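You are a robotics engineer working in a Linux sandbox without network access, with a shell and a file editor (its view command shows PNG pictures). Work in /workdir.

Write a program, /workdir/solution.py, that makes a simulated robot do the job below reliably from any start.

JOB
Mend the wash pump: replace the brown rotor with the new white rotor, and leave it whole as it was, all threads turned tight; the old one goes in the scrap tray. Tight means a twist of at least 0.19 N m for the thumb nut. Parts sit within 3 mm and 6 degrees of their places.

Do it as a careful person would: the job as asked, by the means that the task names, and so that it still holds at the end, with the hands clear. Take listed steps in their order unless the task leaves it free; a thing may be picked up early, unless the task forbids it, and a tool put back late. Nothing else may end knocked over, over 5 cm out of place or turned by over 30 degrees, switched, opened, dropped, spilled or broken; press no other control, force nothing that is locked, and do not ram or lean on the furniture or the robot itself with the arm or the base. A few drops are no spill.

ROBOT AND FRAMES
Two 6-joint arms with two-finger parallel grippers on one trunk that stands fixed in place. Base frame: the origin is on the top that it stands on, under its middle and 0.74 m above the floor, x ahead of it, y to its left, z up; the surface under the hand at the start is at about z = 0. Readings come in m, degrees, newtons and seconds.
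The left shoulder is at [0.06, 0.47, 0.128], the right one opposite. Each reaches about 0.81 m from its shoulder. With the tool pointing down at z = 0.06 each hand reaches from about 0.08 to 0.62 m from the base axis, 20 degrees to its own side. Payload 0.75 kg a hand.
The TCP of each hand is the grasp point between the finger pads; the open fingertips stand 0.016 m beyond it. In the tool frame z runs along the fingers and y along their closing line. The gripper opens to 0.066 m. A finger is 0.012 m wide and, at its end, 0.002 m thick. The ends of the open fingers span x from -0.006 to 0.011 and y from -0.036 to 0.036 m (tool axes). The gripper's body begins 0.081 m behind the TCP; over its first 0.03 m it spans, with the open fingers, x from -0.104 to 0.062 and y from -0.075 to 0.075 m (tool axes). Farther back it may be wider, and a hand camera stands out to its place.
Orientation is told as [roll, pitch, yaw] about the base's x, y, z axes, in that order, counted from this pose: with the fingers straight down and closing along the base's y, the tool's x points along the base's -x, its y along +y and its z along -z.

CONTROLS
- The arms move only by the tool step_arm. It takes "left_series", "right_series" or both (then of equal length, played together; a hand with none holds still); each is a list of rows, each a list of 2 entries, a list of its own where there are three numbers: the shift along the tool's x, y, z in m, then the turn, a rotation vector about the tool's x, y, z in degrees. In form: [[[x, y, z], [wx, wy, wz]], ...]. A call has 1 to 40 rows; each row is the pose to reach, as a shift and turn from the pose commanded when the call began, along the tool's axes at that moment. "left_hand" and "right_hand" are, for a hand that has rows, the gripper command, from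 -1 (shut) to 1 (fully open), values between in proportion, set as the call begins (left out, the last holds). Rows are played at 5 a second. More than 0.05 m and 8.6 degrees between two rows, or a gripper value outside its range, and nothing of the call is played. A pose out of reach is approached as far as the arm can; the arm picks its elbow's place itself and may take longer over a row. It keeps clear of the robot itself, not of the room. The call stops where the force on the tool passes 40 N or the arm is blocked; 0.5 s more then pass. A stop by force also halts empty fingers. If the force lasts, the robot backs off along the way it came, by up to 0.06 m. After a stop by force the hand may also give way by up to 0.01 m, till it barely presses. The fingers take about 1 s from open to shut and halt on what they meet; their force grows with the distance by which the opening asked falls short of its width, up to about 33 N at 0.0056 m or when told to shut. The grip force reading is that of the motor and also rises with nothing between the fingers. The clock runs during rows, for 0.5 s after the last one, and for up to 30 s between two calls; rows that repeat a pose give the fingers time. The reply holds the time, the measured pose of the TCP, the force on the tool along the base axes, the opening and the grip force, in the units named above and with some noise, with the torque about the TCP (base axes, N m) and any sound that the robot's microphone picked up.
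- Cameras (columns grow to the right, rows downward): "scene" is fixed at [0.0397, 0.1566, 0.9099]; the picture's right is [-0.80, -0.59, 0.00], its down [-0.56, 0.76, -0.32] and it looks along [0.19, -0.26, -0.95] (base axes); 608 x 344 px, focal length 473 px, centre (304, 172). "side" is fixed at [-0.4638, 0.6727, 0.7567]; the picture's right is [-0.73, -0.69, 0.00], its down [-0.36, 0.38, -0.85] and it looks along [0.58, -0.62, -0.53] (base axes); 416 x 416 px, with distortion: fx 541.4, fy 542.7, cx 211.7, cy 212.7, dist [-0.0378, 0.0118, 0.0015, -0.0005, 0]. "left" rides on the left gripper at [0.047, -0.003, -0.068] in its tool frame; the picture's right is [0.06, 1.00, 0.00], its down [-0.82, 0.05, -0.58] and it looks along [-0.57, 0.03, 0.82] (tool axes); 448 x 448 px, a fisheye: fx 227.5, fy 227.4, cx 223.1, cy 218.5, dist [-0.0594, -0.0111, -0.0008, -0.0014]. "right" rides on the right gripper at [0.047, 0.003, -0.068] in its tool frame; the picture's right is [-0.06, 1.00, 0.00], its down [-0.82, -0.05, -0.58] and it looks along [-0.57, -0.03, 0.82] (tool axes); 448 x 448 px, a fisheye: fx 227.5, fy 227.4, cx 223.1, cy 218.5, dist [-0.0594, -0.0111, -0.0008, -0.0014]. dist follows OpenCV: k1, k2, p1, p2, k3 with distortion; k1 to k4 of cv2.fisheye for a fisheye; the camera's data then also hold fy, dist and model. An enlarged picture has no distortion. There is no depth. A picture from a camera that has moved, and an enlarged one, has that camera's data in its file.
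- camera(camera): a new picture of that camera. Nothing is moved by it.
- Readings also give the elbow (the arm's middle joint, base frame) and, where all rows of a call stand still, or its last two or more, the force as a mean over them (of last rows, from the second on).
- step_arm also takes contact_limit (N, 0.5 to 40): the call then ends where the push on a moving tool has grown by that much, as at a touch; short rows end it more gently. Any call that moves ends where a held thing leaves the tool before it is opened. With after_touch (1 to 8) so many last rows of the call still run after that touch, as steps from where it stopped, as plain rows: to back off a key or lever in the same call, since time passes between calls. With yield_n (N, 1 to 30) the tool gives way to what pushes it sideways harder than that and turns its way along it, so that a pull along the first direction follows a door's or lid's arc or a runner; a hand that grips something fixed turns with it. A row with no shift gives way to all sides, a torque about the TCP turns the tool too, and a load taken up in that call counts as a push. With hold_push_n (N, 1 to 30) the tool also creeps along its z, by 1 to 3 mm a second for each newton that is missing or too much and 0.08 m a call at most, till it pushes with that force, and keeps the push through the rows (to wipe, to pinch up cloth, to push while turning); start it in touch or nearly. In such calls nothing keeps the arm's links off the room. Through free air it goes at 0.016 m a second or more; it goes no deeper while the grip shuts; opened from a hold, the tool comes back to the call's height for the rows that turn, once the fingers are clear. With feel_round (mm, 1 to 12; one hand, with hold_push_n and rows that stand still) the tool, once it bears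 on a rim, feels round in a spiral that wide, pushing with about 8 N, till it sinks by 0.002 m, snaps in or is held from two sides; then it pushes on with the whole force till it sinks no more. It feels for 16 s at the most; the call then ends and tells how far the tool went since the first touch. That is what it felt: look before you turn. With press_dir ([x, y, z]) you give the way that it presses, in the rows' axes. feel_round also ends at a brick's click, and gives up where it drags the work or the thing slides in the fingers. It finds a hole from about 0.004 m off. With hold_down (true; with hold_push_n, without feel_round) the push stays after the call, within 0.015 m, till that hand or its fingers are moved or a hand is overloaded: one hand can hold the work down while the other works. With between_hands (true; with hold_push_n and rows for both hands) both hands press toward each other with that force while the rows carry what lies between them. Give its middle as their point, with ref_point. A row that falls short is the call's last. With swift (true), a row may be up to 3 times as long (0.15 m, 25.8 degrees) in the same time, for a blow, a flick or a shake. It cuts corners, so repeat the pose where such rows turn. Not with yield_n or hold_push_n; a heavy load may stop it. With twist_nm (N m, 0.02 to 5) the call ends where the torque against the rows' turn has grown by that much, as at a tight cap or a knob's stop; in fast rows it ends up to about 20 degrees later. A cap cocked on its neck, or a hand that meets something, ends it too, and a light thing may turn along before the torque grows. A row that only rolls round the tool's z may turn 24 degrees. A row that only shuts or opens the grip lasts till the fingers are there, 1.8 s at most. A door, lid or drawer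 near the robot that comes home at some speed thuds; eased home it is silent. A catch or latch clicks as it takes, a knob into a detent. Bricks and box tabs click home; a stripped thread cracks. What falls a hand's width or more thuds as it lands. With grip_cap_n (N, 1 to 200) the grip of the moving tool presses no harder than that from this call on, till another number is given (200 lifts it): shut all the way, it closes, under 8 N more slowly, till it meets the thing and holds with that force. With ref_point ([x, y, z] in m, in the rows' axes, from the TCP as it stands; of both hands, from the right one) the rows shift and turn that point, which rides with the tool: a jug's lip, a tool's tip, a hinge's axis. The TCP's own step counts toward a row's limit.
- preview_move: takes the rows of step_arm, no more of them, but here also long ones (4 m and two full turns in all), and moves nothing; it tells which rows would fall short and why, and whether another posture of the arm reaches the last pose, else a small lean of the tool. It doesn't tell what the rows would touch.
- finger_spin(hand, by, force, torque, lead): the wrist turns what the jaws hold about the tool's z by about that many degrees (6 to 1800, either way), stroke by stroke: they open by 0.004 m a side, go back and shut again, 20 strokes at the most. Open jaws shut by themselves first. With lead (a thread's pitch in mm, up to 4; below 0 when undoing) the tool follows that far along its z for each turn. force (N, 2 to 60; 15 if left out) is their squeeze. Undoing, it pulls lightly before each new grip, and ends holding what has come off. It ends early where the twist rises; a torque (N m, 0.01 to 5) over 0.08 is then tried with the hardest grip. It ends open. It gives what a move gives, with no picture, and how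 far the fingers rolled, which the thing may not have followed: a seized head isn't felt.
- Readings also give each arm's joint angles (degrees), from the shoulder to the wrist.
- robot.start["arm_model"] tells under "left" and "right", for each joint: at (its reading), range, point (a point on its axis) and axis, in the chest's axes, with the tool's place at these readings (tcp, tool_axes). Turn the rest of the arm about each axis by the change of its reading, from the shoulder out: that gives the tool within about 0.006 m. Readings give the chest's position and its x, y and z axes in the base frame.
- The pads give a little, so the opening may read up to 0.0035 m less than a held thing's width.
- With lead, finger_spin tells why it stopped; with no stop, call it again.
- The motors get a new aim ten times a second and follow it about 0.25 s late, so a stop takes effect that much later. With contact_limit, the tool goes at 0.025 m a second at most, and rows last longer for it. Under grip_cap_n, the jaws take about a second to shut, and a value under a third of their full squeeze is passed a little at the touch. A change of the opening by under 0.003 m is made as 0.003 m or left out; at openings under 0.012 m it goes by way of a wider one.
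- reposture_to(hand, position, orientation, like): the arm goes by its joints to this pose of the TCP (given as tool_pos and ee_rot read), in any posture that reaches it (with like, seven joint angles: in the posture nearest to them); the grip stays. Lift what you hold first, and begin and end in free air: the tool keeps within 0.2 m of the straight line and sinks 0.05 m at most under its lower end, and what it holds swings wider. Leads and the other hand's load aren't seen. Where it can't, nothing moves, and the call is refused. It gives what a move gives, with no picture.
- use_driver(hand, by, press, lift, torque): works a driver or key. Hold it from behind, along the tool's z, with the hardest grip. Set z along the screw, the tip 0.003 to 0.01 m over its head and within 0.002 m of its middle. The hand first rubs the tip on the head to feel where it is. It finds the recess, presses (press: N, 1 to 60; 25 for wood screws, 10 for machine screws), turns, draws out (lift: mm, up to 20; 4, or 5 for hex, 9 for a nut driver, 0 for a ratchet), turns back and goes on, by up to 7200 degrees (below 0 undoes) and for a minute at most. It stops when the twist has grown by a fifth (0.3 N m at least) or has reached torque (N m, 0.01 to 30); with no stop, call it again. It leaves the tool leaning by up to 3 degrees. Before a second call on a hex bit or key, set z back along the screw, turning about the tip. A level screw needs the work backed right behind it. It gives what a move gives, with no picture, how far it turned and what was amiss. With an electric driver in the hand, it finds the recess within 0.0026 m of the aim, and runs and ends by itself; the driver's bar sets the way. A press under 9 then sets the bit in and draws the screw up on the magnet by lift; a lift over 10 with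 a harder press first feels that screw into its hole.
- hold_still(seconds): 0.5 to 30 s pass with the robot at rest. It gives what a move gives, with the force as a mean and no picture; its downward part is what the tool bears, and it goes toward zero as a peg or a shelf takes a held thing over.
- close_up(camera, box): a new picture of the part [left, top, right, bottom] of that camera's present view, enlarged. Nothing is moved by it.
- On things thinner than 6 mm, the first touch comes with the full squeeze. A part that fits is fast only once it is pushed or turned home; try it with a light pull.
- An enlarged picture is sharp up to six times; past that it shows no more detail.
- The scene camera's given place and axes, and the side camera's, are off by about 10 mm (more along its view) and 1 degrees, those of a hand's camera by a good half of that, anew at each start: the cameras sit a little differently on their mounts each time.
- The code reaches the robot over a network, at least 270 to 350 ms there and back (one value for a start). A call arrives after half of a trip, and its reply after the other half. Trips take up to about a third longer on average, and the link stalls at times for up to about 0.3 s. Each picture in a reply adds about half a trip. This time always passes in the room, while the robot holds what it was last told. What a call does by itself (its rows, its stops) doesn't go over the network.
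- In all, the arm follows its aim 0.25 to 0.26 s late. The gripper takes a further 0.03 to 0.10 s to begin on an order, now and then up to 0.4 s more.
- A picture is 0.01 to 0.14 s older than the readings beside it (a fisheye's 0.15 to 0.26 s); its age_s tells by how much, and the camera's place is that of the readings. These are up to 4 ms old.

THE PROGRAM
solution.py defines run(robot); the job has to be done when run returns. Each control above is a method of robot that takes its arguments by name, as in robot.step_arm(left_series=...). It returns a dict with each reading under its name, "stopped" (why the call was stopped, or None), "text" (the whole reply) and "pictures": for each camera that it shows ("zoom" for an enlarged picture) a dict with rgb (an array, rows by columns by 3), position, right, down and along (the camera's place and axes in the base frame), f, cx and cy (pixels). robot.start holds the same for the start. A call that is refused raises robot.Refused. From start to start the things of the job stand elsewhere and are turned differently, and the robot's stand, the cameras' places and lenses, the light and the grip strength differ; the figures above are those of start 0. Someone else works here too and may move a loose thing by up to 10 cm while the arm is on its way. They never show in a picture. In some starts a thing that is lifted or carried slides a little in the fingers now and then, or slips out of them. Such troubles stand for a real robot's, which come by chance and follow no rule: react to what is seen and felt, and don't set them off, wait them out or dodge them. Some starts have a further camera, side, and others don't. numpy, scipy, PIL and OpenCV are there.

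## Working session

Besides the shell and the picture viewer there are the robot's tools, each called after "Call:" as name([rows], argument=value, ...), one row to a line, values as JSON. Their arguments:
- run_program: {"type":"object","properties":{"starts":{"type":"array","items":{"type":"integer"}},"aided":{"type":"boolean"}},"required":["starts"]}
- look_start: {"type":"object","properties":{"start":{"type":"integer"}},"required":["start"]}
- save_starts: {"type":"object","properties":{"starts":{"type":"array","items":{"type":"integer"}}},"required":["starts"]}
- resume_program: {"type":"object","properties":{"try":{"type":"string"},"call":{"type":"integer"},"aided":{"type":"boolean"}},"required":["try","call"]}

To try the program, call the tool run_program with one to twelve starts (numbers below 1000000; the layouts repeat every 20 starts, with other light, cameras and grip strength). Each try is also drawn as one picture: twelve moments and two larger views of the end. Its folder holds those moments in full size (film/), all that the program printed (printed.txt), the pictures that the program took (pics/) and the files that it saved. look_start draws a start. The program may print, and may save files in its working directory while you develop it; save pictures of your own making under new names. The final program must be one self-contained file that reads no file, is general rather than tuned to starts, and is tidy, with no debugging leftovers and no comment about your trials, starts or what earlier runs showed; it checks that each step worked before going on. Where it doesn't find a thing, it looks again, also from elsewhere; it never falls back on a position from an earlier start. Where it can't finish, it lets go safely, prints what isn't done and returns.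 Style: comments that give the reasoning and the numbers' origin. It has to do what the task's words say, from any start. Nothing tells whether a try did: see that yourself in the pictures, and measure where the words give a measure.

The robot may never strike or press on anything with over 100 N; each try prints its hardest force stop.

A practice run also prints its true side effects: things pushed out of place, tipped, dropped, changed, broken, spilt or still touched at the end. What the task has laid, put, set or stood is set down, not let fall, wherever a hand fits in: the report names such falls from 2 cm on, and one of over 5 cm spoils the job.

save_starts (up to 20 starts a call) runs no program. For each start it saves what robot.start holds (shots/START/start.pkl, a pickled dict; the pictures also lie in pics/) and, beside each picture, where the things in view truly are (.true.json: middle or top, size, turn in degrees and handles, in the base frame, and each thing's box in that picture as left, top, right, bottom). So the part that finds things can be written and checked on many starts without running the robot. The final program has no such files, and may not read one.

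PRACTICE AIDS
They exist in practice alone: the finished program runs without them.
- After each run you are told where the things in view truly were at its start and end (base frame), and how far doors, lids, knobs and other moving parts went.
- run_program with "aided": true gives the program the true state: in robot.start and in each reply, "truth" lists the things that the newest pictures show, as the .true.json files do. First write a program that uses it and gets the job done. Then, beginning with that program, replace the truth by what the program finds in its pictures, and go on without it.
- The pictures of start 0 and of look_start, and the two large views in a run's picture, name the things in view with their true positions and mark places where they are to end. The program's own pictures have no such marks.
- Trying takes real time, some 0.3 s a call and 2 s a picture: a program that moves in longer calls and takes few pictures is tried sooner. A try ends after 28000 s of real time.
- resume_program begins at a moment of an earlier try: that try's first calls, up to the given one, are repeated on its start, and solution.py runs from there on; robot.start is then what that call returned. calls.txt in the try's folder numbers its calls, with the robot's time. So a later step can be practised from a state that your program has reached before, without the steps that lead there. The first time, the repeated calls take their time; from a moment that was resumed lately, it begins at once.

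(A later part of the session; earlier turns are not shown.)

Call:
run_program(starts=[100,101,102,103,104,105,106,107,108,109,110,111], aided=false)

```text
start 100: the program ran to its end; ended at 1542 s after 526 calls; force stops 0; side effects: none; picture: runs/027_start100/film.png
truly, at the start (base frame, m): pump motor middle [0.156, 0.03, 0.055], turned -90.0 degrees; white rotor middle [0.29, 0.13, 0.023], turned -134.0 degrees; pump housing middle [0.186, 0.03, 0.086], turned -90.0 degrees; thumb nut middle [0.17, 0.082, 0.097], turned -90.0 degrees; thumb nut middle [0.17, -0.022, 0.097], turned -90.0 degrees; scrap top [0.274, -0.157, 0.004], turned -77.0 degrees; scrap tray middle [0.274, -0.157, 0.015], turned -77.0 degrees; leaflet middle [0.496, -0.004, 0.133], turned -81.0 degrees
truly, at the end (base frame, m): pump motor middle [0.156, 0.03, 0.055], turned -91.0 degrees; white rotor middle [0.17, 0.029, 0.055], turned -135.0 degrees; pump housing middle [0.186, 0.029, 0.086], turned -91.0 degrees; thumb nut middle [0.171, 0.082, 0.097], turned -178.0 degrees; thumb nut middle [0.169, -0.022, 0.097], turned -170.0 degrees; brown rotor middle [0.271, -0.158, 0.027], turned -112.0 degrees; scrap top [0.274, -0.156, 0.004], turned -77.0 degrees; scrap tray middle [0.274, -0.156, 0.015], turned -77.0 degrees
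The pump is mended; twist on the nuts: 0.39 N m and 0.32 N m

start 101: the program ran to its end; ended at 1592 s after 551 calls; force stops 0; side effects: none; picture: runs/027_start101/film.png
truly, at the start (base frame, m): pump motor middle [0.206, 0.03, 0.055], turned -90.0 degrees; white rotor middle [0.155, -0.1, 0.023], turned -164.0 degrees; diffuser ring middle [0.22, 0.03, 0.071], turned -90.0 degrees; pump housing middle [0.236, 0.03, 0.086], turned -90.0 degrees; thumb nut middle [0.22, 0.082, 0.097], turned -90.0 degrees; thumb nut middle [0.22, -0.022, 0.097], turned -90.0 degrees; brown rotor middle [0.22, 0.03, 0.055], turned -90.0 degrees; scrap top [0.335, -0.171, 0.004], turned -96.0 degrees; scrap tray middle [0.335, -0.171, 0.015], turned -96.0 degrees; leaflet middle [0.594, -0.086, 0.133], turned -83.0 degrees
truly, at the end (base frame, m): pump motor middle [0.206, 0.03, 0.055], turned -91.0 degrees; white rotor middle [0.22, 0.031, 0.055], turned -169.0 degrees; pump housing middle [0.236, 0.029, 0.086], turned -91.0 degrees; thumb nut middle [0.221, 0.082, 0.097], turned 145.0 degrees; thumb nut middle [0.219, -0.022, 0.097], turned -168.0 degrees; brown rotor middle [0.332, -0.173, 0.027], turned -114.0 degrees; scrap top [0.335, -0.171, 0.004], turned -96.0 degrees; scrap tray middle [0.335, -0.171, 0.015], turned -96.0 degrees
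The pump is mended; twist on the nuts: 0.32 N m and 0.31 N m

start 102: the program ran to its end; ended at 1544 s after 537 calls; force stops 0; side effects: none; picture: runs/027_start102/film.png
truly, at the start (base frame, m): pump motor middle [0.156, 0.08, 0.055], turned -90.0 degrees; white rotor middle [0.076, 0.204, 0.023], turned -120.0 degrees; diffuser ring middle [0.17, 0.08, 0.071], turned -90.0 degrees; pump housing middle [0.186, 0.08, 0.086], turned -90.0 degrees; thumb nut middle [0.17, 0.132, 0.097], turned -90.0 degrees; thumb nut middle [0.17, 0.028, 0.097], turned -90.0 degrees; scrap top [0.23, -0.181, 0.004], turned -82.0 degrees; leaflet middle [0.456, -0.013, 0.133], turned -83.0 degrees; scrap tray middle [0.23, -0.181, 0.015], turned -82.0 degrees
truly, at the end (base frame, m): pump motor middle [0.156, 0.08, 0.055], turned -91.0 degrees; white rotor middle [0.171, 0.08, 0.055], turned -109.0 degrees; pump housing middle [0.187, 0.079, 0.086], turned -91.0 degrees; thumb nut middle [0.171, 0.132, 0.097], turned 79.0 degrees; thumb nut middle [0.169, 0.028, 0.097], turned 171.0 degrees; brown rotor middle [0.228, -0.183, 0.027], turned -108.0 degrees; scrap top [0.23, -0.181, 0.004], turned -82.0 degrees; scrap tray middle [0.23, -0.181, 0.015], turned -82.0 degrees
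The pump is mended; twist on the nuts: 0.39 N m and 0.32 N m

start 103: the program ran to its end; ended at 1598 s after 555 calls; force stops 0; side effects: none; picture: runs/027_start103/film.png
truly, at the start (base frame, m): pump motor middle [0.206, 0.08, 0.055], turned -90.0 degrees; white rotor middle [0.095, 0.059, 0.023], turned 41.0 degrees; diffuser ring middle [0.22, 0.08, 0.071], turned -90.0 degrees; pump housing middle [0.236, 0.08, 0.086], turned -90.0 degrees; thumb nut middle [0.22, 0.132, 0.097], turned -90.0 degrees; thumb nut middle [0.22, 0.028, 0.097], turned -90.0 degrees; brown rotor middle [0.22, 0.08, 0.055], turned -90.0 degrees; scrap top [0.355, -0.044, 0.004], turned -111.0 degrees; scrap tray middle [0.355, -0.044, 0.015], turned -111.0 degrees; leaflet middle [0.569, 0.14, 0.133], turned -93.0 degrees
truly, at the end (base frame, m): pump motor middle [0.206, 0.08, 0.055], turned -91.0 degrees; white rotor middle [0.22, 0.08, 0.055], turned -24.0 degrees; pump housing middle [0.236, 0.079, 0.086], turned -91.0 degrees; thumb nut middle [0.221, 0.132, 0.097], turned 84.0 degrees; thumb nut middle [0.219, 0.028, 0.097], turned 137.0 degrees; brown rotor middle [0.349, -0.044, 0.027], turned -108.0 degrees; scrap top [0.355, -0.044, 0.004], turned -111.0 degrees; leaflet middle [0.569, 0.14, 0.133], turned -93.0 degrees
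the white rotor is no longer where it was; trying again
The pump is mended; twist on the nuts: 0.30 N m and 0.33 N m

start 104: the program ran to its end; ended at 1580 s after 523 calls; force stops 0; side effects: none; picture: runs/027_start104/film.png
truly, at the start (base frame, m): pump motor middle [0.256, 0.08, 0.055], turned -90.0 degrees; white rotor middle [0.381, 0.216, 0.023], turned 173.0 degrees; diffuser ring middle [0.27, 0.08, 0.071], turned -90.0 degrees; pump housing middle [0.286, 0.08, 0.086], turned -90.0 degrees; thumb nut middle [0.27, 0.132, 0.097], turned -90.0 degrees; thumb nut middle [0.27, 0.028, 0.097], turned -90.0 degrees; brown rotor middle [0.27, 0.08, 0.055], turned -90.0 degrees; scrap top [0.314, -0.162, 0.004], turned -104.0 degrees; scrap tray middle [0.314, -0.162, 0.015], turned -104.0 degrees; leaflet middle [0.596, 0.031, 0.133], turned -85.0 degrees
truly, at the end (base frame, m): pump motor middle [0.256, 0.08, 0.055], turned -91.0 degrees; white rotor middle [0.27, 0.08, 0.055], turned 149.0 degrees; pump housing middle [0.286, 0.079, 0.086], turned -91.0 degrees; thumb nut middle [0.271, 0.132, 0.097], turned 137.0 degrees; thumb nut middle [0.269, 0.028, 0.097], turned -164.0 degrees; brown rotor middle [0.313, -0.163, 0.027], turned -109.0 degrees; scrap top [0.314, -0.162, 0.004], turned -104.0 degrees; scrap tray middle [0.314, -0.162, 0.015], turned -104.0 degrees
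The pump is mended; twist on the nuts: 0.45 N m and 0.34 N m

start 105: the program ran to its end; ended at 1199 s after 423 calls; force stops 0; side effects: none; picture: runs/027_start105/film.png
truly, at the start (base frame, m): pump motor middle [0.256, 0.08, 0.055], turned -90.0 degrees; white rotor middle [0.209, -0.045, 0.023], turned -46.0 degrees; pump housing middle [0.286, 0.08, 0.086], turned -90.0 degrees; thumb nut middle [0.27, 0.132, 0.097], turned -90.0 degrees; thumb nut middle [0.27, 0.028, 0.097], turned -90.0 degrees; scrap top [0.31, -0.131, 0.004], turned -95.0 degrees; scrap tray middle [0.31, -0.131, 0.015], turned -95.0 degrees; leaflet middle [0.559, -0.042, 0.133], turned -100.0 degrees
truly, at the end (base frame, m): pump motor middle [0.255, 0.08, 0.055], turned -90.0 degrees; white rotor middle [0.209, -0.045, 0.023], turned -46.0 degrees; diffuser ring middle [0.27, 0.08, 0.071], turned -90.0 degrees; pump housing middle [0.286, 0.08, 0.086], turned -90.0 degrees; thumb nut middle [0.255, 0.255, 0.007], turned 73.0 degrees; thumb nut middle [0.158, -0.402, 0.013], turned 75.0 degrees; brown rotor middle [0.27, 0.08, 0.055], turned -90.0 degrees; scrap top [0.31, -0.131, 0.004], turned -95.0 degrees; scrap tray middle [0.31, -0.131, 0.015], turned -95.0 degrees
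the second thumb nut has slipped out of the fingers; trying again
there is no room to take the second thumb nut; trying again
the second thumb nut is nowhere to be seen; trying again
the second thumb nut is nowhere to be seen; trying again
Stopped, since the second thumb nut is nowhere to be seen. Not done: take off the second thumb nut, take off the housing, take off the diffuser ring, put the brown rotor in the scrap tray, put in the white rotor, put in the diffuser ring, put in the housing, screw on the first thumb nut, screw on the second thumb nut, check that the first thumb nut is still tight, take the hands away.

start 106: the program ran to its end; ended at 1717 s after 561 calls; force stops 0; side effects: none; picture: runs/027_start106/film.png
truly, at the start (base frame, m): pump motor middle [0.206, 0.03, 0.055], turned -90.0 degrees; white rotor middle [0.332, -0.035, 0.023], turned -126.0 degrees; diffuser ring middle [0.22, 0.03, 0.071], turned -90.0 degrees; pump housing middle [0.236, 0.03, 0.086], turned -90.0 degrees; thumb nut middle [0.22, 0.082, 0.097], turned -90.0 degrees; thumb nut middle [0.22, -0.022, 0.097], turned -90.0 degrees; brown rotor middle [0.22, 0.03, 0.055], turned -90.0 degrees; scrap top [0.34, -0.218, 0.004], turned -90.0 degrees; leaflet middle [0.523, 0.112, 0.133], turned -81.0 degrees; scrap tray middle [0.34, -0.218, 0.015], turned -90.0 degrees
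truly, at the end (base frame, m): pump motor middle [0.206, 0.03, 0.055], turned -91.0 degrees; white rotor middle [0.22, 0.031, 0.055], turned -114.0 degrees; diffuser ring middle [0.22, 0.029, 0.071], turned -92.0 degrees; pump housing middle [0.236, 0.029, 0.086], turned -91.0 degrees; thumb nut middle [0.221, 0.082, 0.097], turned -176.0 degrees; thumb nut middle [0.219, -0.022, 0.097], turned 136.0 degrees; brown rotor middle [0.341, -0.218, 0.027], turned -120.0 degrees; scrap top [0.34, -0.218, 0.004], turned -90.0 degrees; scrap tray middle [0.34, -0.218, 0.015], turned -90.0 degrees
The pump is mended; twist on the nuts: 0.36 N m and 0.32 N m

start 107: the program ran to its end; ended at 1618 s after 546 calls; force stops 0; side effects: none; picture: runs/027_start107/film.png
truly, at the start (base frame, m): pump motor middle [0.256, 0.03, 0.055], turned -90.0 degrees; white rotor middle [0.069, -0.113, 0.023], turned 151.0 degrees; diffuser ring middle [0.27, 0.03, 0.071], turned -90.0 degrees; pump housing middle [0.286, 0.03, 0.086], turned -90.0 degrees; thumb nut middle [0.27, 0.082, 0.097], turned -90.0 degrees; thumb nut middle [0.27, -0.022, 0.097], turned -90.0 degrees; brown rotor middle [0.27, 0.03, 0.055], turned -90.0 degrees; scrap top [0.429, -0.148, 0.004], turned -96.0 degrees; scrap tray middle [0.429, -0.148, 0.015], turned -96.0 degrees; leaflet middle [0.642, 0.013, 0.133], turned -83.0 degrees
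truly, at the end (base frame, m): pump motor middle [0.256, 0.03, 0.055], turned -91.0 degrees; white rotor middle [0.27, 0.029, 0.055], turned 167.0 degrees; pump housing middle [0.286, 0.03, 0.086], turned -91.0 degrees; thumb nut middle [0.271, 0.082, 0.097], turned 75.0 degrees; thumb nut middle [0.269, -0.022, 0.097], turned -138.0 degrees; brown rotor middle [0.427, -0.147, 0.027], turned -116.0 degrees; scrap top [0.429, -0.148, 0.004], turned -96.0 degrees; scrap tray middle [0.429, -0.148, 0.015], turned -96.0 degrees
The pump is mended; twist on the nuts: 0.40 N m and 0.31 N m

start 108: the program ran to its end; ended at 1534 s after 524 calls; force stops 0; side effects: none; picture: runs/027_start108/film.png
truly, at the start (base frame, m): pump motor middle [0.256, 0.13, 0.055], turned -90.0 degrees; white rotor middle [0.168, 0.05, 0.023], turned 107.0 degrees; diffuser ring middle [0.27, 0.13, 0.071], turned -90.0 degrees; pump housing middle [0.286, 0.13, 0.086], turned -90.0 degrees; thumb nut middle [0.27, 0.182, 0.097], turned -90.0 degrees; thumb nut middle [0.27, 0.078, 0.097], turned -90.0 degrees; scrap top [0.301, -0.148, 0.004], turned -116.0 degrees; scrap tray middle [0.301, -0.148, 0.015], turned -116.0 degrees; leaflet middle [0.653, 0.18, 0.133], turned -85.0 degrees
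truly, at the end (base frame, m): pump motor middle [0.256, 0.13, 0.055], turned -91.0 degrees; white rotor middle [0.27, 0.13, 0.055], turned 123.0 degrees; pump housing middle [0.286, 0.129, 0.086], turned -91.0 degrees; thumb nut middle [0.271, 0.182, 0.097], turned 134.0 degrees; thumb nut middle [0.269, 0.078, 0.097], turned -164.0 degrees; brown rotor middle [0.301, -0.148, 0.027], turned -108.0 degrees; scrap top [0.301, -0.148, 0.004], turned -116.0 degrees; scrap tray middle [0.301, -0.148, 0.015], turned -116.0 degrees
The pump is mended; twist on the nuts: 0.34 N m and 0.30 N m

start 109: the program ran to its end; ended at 2018 s after 680 calls; force stops 0; side effects: none; picture: runs/027_start109/film.png
truly, at the start (base frame, m): pump motor middle [0.155, -0.02, 0.055], turned -90.0 degrees; white rotor middle [0.274, -0.123, 0.023], turned -96.0 degrees; diffuser ring middle [0.17, -0.02, 0.071], turned -90.0 degrees; pump housing middle [0.186, -0.02, 0.086], turned -90.0 degrees; thumb nut middle [0.17, 0.032, 0.097], turned -90.0 degrees; thumb nut middle [0.17, -0.072, 0.097], turned -90.0 degrees; brown rotor middle [0.17, -0.02, 0.055], turned -90.0 degrees; scrap top [0.235, -0.247, 0.004], turned -86.0 degrees; leaflet middle [0.457, -0.06, 0.133], turned -77.0 degrees; scrap tray middle [0.235, -0.247, 0.015], turned -86.0 degrees
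truly, at the end (base frame, m): pump motor middle [0.155, -0.02, 0.055], turned -91.0 degrees; white rotor middle [0.171, -0.021, 0.055], turned -78.0 degrees; pump housing middle [0.186, -0.021, 0.086], turned -92.0 degrees; thumb nut middle [0.171, 0.032, 0.097], turned -46.0 degrees; thumb nut middle [0.169, -0.072, 0.097], turned 137.0 degrees; brown rotor middle [0.234, -0.224, 0.018], turned -105.0 degrees; scrap top [0.235, -0.247, 0.004], turned -86.0 degrees; scrap tray middle [0.235, -0.247, 0.015], turned -86.0 degrees
the brown rotor has slipped out of the fingers; trying again
the first thumb nut has slipped out of the fingers; trying again
The pump is mended; twist on the nuts: 0.31 N m and 0.32 N m

start 110: the program ran to its end; ended at 1679 s after 561 calls; force stops 0; side effects: none; picture: runs/027_start110/film.png
truly, at the start (base frame, m): pump motor middle [0.256, 0.03, 0.055], turned -90.0 degrees; white rotor middle [0.069, -0.068, 0.023], turned -33.0 degrees; diffuser ring middle [0.27, 0.03, 0.071], turned -90.0 degrees; pump housing middle [0.286, 0.03, 0.086], turned -90.0 degrees; thumb nut middle [0.27, 0.082, 0.097], turned -90.0 degrees; thumb nut middle [0.27, -0.022, 0.097], turned -90.0 degrees; brown rotor middle [0.27, 0.03, 0.055], turned -90.0 degrees; scrap top [0.358, -0.138, 0.004], turned 13.0 degrees; scrap tray middle [0.358, -0.138, 0.015], turned 13.0 degrees; leaflet middle [0.588, 0.079, 0.133], turned -98.0 degrees
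truly, at the end (base frame, m): pump motor middle [0.256, 0.03, 0.055], turned -91.0 degrees; white rotor middle [0.27, 0.03, 0.055], turned -85.0 degrees; pump housing middle [0.287, 0.03, 0.086], turned -91.0 degrees; thumb nut middle [0.271, 0.082, 0.097], turned 129.0 degrees; thumb nut middle [0.269, -0.022, 0.097], turned 167.0 degrees; brown rotor middle [0.365, -0.138, 0.027], turned -109.0 degrees; scrap top [0.358, -0.138, 0.004], turned 13.0 degrees; scrap tray middle [0.358, -0.138, 0.015], turned 13.0 degrees
The pump is mended; twist on the nuts: 0.32 N m and 0.30 N m

start 111: the program ran to its end; ended at 1502 s after 520 calls; force stops 0; side effects: none; picture: runs/027_start111/film.png
truly, at the start (base frame, m): pump motor middle [0.256, 0.13, 0.055], turned -90.0 degrees; white rotor middle [0.409, 0.112, 0.023], turned -76.0 degrees; diffuser ring middle [0.27, 0.13, 0.071], turned -90.0 degrees; pump housing middle [0.286, 0.13, 0.086], turned -90.0 degrees; thumb nut middle [0.27, 0.182, 0.097], turned -90.0 degrees; thumb nut middle [0.27, 0.078, 0.097], turned -90.0 degrees; brown rotor middle [0.27, 0.13, 0.055], turned -90.0 degrees; scrap top [0.453, -0.037, 0.004], turned -80.0 degrees; scrap tray middle [0.453, -0.037, 0.015], turned -80.0 degrees; leaflet middle [0.641, 0.077, 0.133], turned -90.0 degrees
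truly, at the end (base frame, m): pump motor middle [0.256, 0.13, 0.055], turned -91.0 degrees; white rotor middle [0.27, 0.13, 0.055], turned -90.0 degrees; pump housing middle [0.286, 0.129, 0.086], turned -91.0 degrees; thumb nut middle [0.271, 0.182, 0.097], turned 131.0 degrees; thumb nut middle [0.269, 0.078, 0.097], turned -174.0 degrees; brown rotor middle [0.451, -0.038, 0.027], turned -119.0 degrees; scrap top [0.453, -0.037, 0.004], turned -80.0 degrees
The pump is mended; twist on the nuts: 0.42 N m and 0.30 N m
```

```bash
cd /workdir; cat src/*.py | diff - solution.py && echo same; ls runs | tail -15; ls runs/027_start105; cat runs/027_start105/printed.txt
```

```text
same
024_start210
025_start210
026_start210
027_start100
027_start101
027_start102
027_start103
027_start104
027_start105
027_start106
027_start107
027_start108
027_start109
027_start110
027_start111
calls.txt
film
film.png
pics
printed.txt
solution.py
the second thumb nut has slipped out of the fingers; trying again
there is no room to take the second thumb nut; trying again
the second thumb nut is nowhere to be seen; trying again
the second thumb nut is nowhere to be seen; trying again
Stopped, since the second thumb nut is nowhere to be seen. Not done: take off the second thumb nut, take off the housing, take off the diffuser ring, put the brown rotor in the scrap tray, put in the white rotor, put in the diffuser ring, put in the housing, screw on the first thumb nut, screw on the second thumb nut, check that the first thumb nut is still tight, take the hands away.
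```

View /workdir/runs/027_start105/film.png

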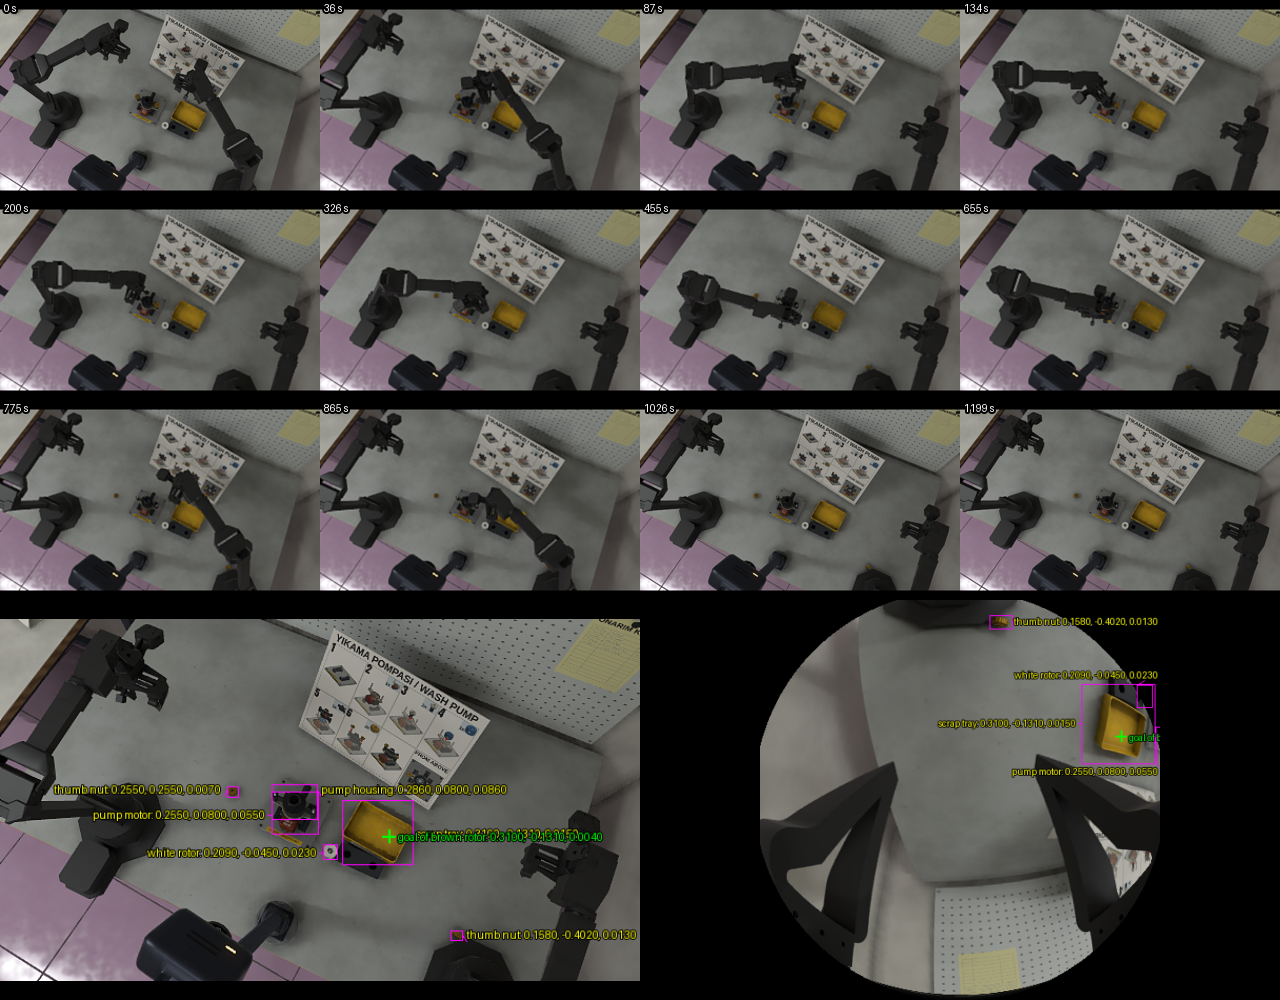

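```bash
cd /workdir; wc -l src/*.py; cat runs/027_start105/calls.txt | cut -c1-200 | sed -n 1,400p | awk 'NR>100' | head -260; ls runs/027_start105/pics | wc -l
```

```text
   104 src/10_geometry.py
   293 src/20_picture.py
   322 src/30_parts.py
   327 src/40_arm.py
   203 src/50_bench.py
   257 src/60_job.py
   621 src/70_mend.py
  2127 total
101 262.8 s step_arm
102 265.1 s step_arm
103 267.6 s step_arm
104 272.7 s step_arm
105 274.3 s step_arm
106 274.7 s close_up
107 275.3 s camera
108 280.1 s step_arm
109 280.4 s close_up
110 281.2 s close_up
111 281.9 s close_up
112 284.6 s step_arm
113 289.6 s step_arm
114 291.6 s step_arm
115 297.0 s step_arm
116 302.5 s step_arm
117 302.8 s close_up
118 303.5 s close_up
119 304.1 s close_up
120 307.1 s step_arm
121 312.5 s step_arm
122 320.5 s step_arm
123 320.8 s close_up
124 326.0 s step_arm
125 334.0 s step_arm
126 334.4 s close_up
127 339.3 s step_arm
128 343.8 s step_arm
129 344.1 s close_up
130 348.9 s step_arm
131 353.6 s step_arm
132 354.0 s close_up
133 358.7 s step_arm
134 363.2 s step_arm
135 363.6 s close_up
136 368.3 s step_arm
137 373.1 s step_arm
138 373.5 s close_up
139 378.2 s step_arm
140 383.7 s step_arm
141 388.4 s step_arm
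142 388.7 s close_up
143 393.7 s step_arm
144 398.5 s step_arm
145 398.9 s close_up
146 403.6 s step_arm
147 408.1 s step_arm
148 408.4 s close_up
149 410.8 s step_arm
150 412.6 s step_arm
151 414.9 s step_arm
152 415.3 s close_up
153 418.4 s step_arm
154 421.0 s step_arm
155 423.7 s step_arm
156 426.1 s step_arm
157 431.3 s step_arm
158 432.4 s step_arm
159 432.8 s camera
160 434.7 s camera
161 440.0 s step_arm
162 440.3 s camera
163 441.1 s close_up
164 450.1 s step_arm
165 450.4 s close_up
166 453.5 s step_arm
167 453.9 s camera
168 454.6 s close_up
169 464.3 s step_arm
170 464.6 s close_up
171 470.8 s step_arm
172 472.2 s step_arm
173 478.2 s step_arm
174 479.5 s step_arm
175 480.0 s camera
176 480.8 s close_up
177 488.9 s step_arm
178 490.2 s step_arm
179 490.5 s camera
180 496.9 s step_arm
181 498.2 s step_arm
182 498.6 s camera
183 499.4 s close_up
184 506.0 s step_arm
185 506.4 s camera
186 507.2 s close_up
187 513.1 s step_arm
188 513.5 s camera
189 514.2 s close_up
190 518.7 s close_up
191 523.4 s step_arm
192 523.7 s camera
193 529.2 s step_arm
194 529.6 s camera
195 530.4 s close_up
196 537.1 s step_arm
197 537.4 s close_up
198 542.4 s step_arm
199 542.7 s close_up
200 543.4 s camera
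201 549.4 s step_arm
202 553.0 s step_arm
203 553.4 s camera
204 554.9 s camera
205 560.5 s step_arm
206 560.9 s camera
207 565.5 s step_arm
208 565.9 s camera
209 566.7 s close_up
210 573.2 s step_arm
211 573.6 s camera
212 574.3 s close_up
213 585.5 s step_arm
214 585.8 s camera
215 587.5 s step_arm
216 592.9 s step_arm
217 594.6 s step_arm
218 595.2 s camera
219 595.9 s close_up
220 603.1 s step_arm
221 603.5 s close_up
222 609.2 s step_arm
223 610.9 s step_arm
224 616.9 s step_arm
225 618.6 s step_arm
226 618.9 s camera
227 619.6 s close_up
228 626.7 s step_arm
229 627.1 s camera
230 627.8 s close_up
231 630.9 s close_up
232 636.7 s step_arm
233 638.0 s step_arm
234 643.6 s step_arm
235 645.0 s step_arm
236 645.4 s camera
237 646.2 s close_up
238 654.6 s step_arm
239 655.0 s close_up
240 661.0 s step_arm
241 662.5 s step_arm
242 668.7 s step_arm
243 670.0 s step_arm
244 670.3 s camera
245 671.0 s close_up
246 679.1 s step_arm
247 680.3 s step_arm
248 685.0 s step_arm
249 685.4 s camera
250 691.5 s step_arm
251 695.5 s step_arm
252 695.9 s camera
253 702.8 s step_arm
254 704.2 s step_arm
255 704.5 s camera
256 711.3 s step_arm
257 714.4 s step_arm
258 719.3 s step_arm
259 719.7 s camera
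260 725.2 s step_arm
261 725.6 s camera
262 726.3 s close_up
263 734.8 s step_arm
264 735.1 s close_up
265 741.0 s step_arm
266 742.2 s step_arm
267 746.7 s step_arm
268 747.0 s camera
269 752.8 s step_arm
270 755.9 s step_arm
271 756.2 s camera
272 762.1 s step_arm
273 762.4 s camera
274 768.6 s step_arm
275 775.1 s step_arm
276 776.8 s step_arm
277 777.1 s camera
278 777.9 s close_up
279 784.1 s step_arm
280 788.9 s step_arm
281 789.3 s camera
282 791.0 s camera
283 796.8 s step_arm
284 797.1 s camera
285 801.9 s step_arm
286 802.3 s camera
287 803.1 s close_up
288 811.7 s step_arm
289 812.0 s camera
290 812.7 s close_up
291 820.9 s step_arm
292 821.3 s camera
293 823.5 s step_arm
294 829.1 s step_arm
295 830.8 s step_arm
296 831.1 s camera
297 831.9 s close_up
298 840.2 s step_arm
299 840.5 s close_up
300 846.5 s step_arm
301 847.9 s step_arm
302 854.2 s step_arm
303 855.8 s step_arm
304 856.1 s camera
305 856.9 s close_up
306 864.6 s step_arm
307 864.9 s camera
308 865.7 s close_up
309 869.0 s close_up
310 874.6 s step_arm
311 876.3 s step_arm
312 881.8 s step_arm
313 883.3 s step_arm
314 883.7 s camera
315 884.6 s close_up
316 894.4 s step_arm
317 894.7 s close_up
318 899.9 s step_arm
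319 900.2 s camera
320 905.6 s step_arm
321 906.0 s camera
322 906.7 s close_up
323 916.2 s step_arm
324 916.6 s close_up
325 922.4 s step_arm
326 923.7 s step_arm
327 929.4 s step_arm
328 929.8 s camera
329 933.5 s step_arm
330 933.9 s camera
331 940.3 s step_arm
332 940.6 s camera
333 941.4 s close_up
334 948.8 s step_arm
335 950.9 s step_arm
336 951.2 s camera
337 957.6 s step_arm
338 960.5 s step_arm
339 965.4 s step_arm
340 965.7 s camera
341 971.9 s step_arm
342 976.1 s step_arm
343 976.5 s camera
344 981.9 s step_arm
345 984.9 s step_arm
346 985.2 s camera
347 991.0 s step_arm
348 991.3 s camera
349 996.8 s step_arm
350 999.6 s step_arm
351 1000.0 s camera
352 1001.2 s camera
353 1006.4 s step_arm
354 1006.8 s camera
355 1010.5 s step_arm
356 1010.8 s camera
357 1011.5 s close_up
358 1017.3 s step_arm
359 1017.7 s camera
360 1018.4 s close_up
386
```

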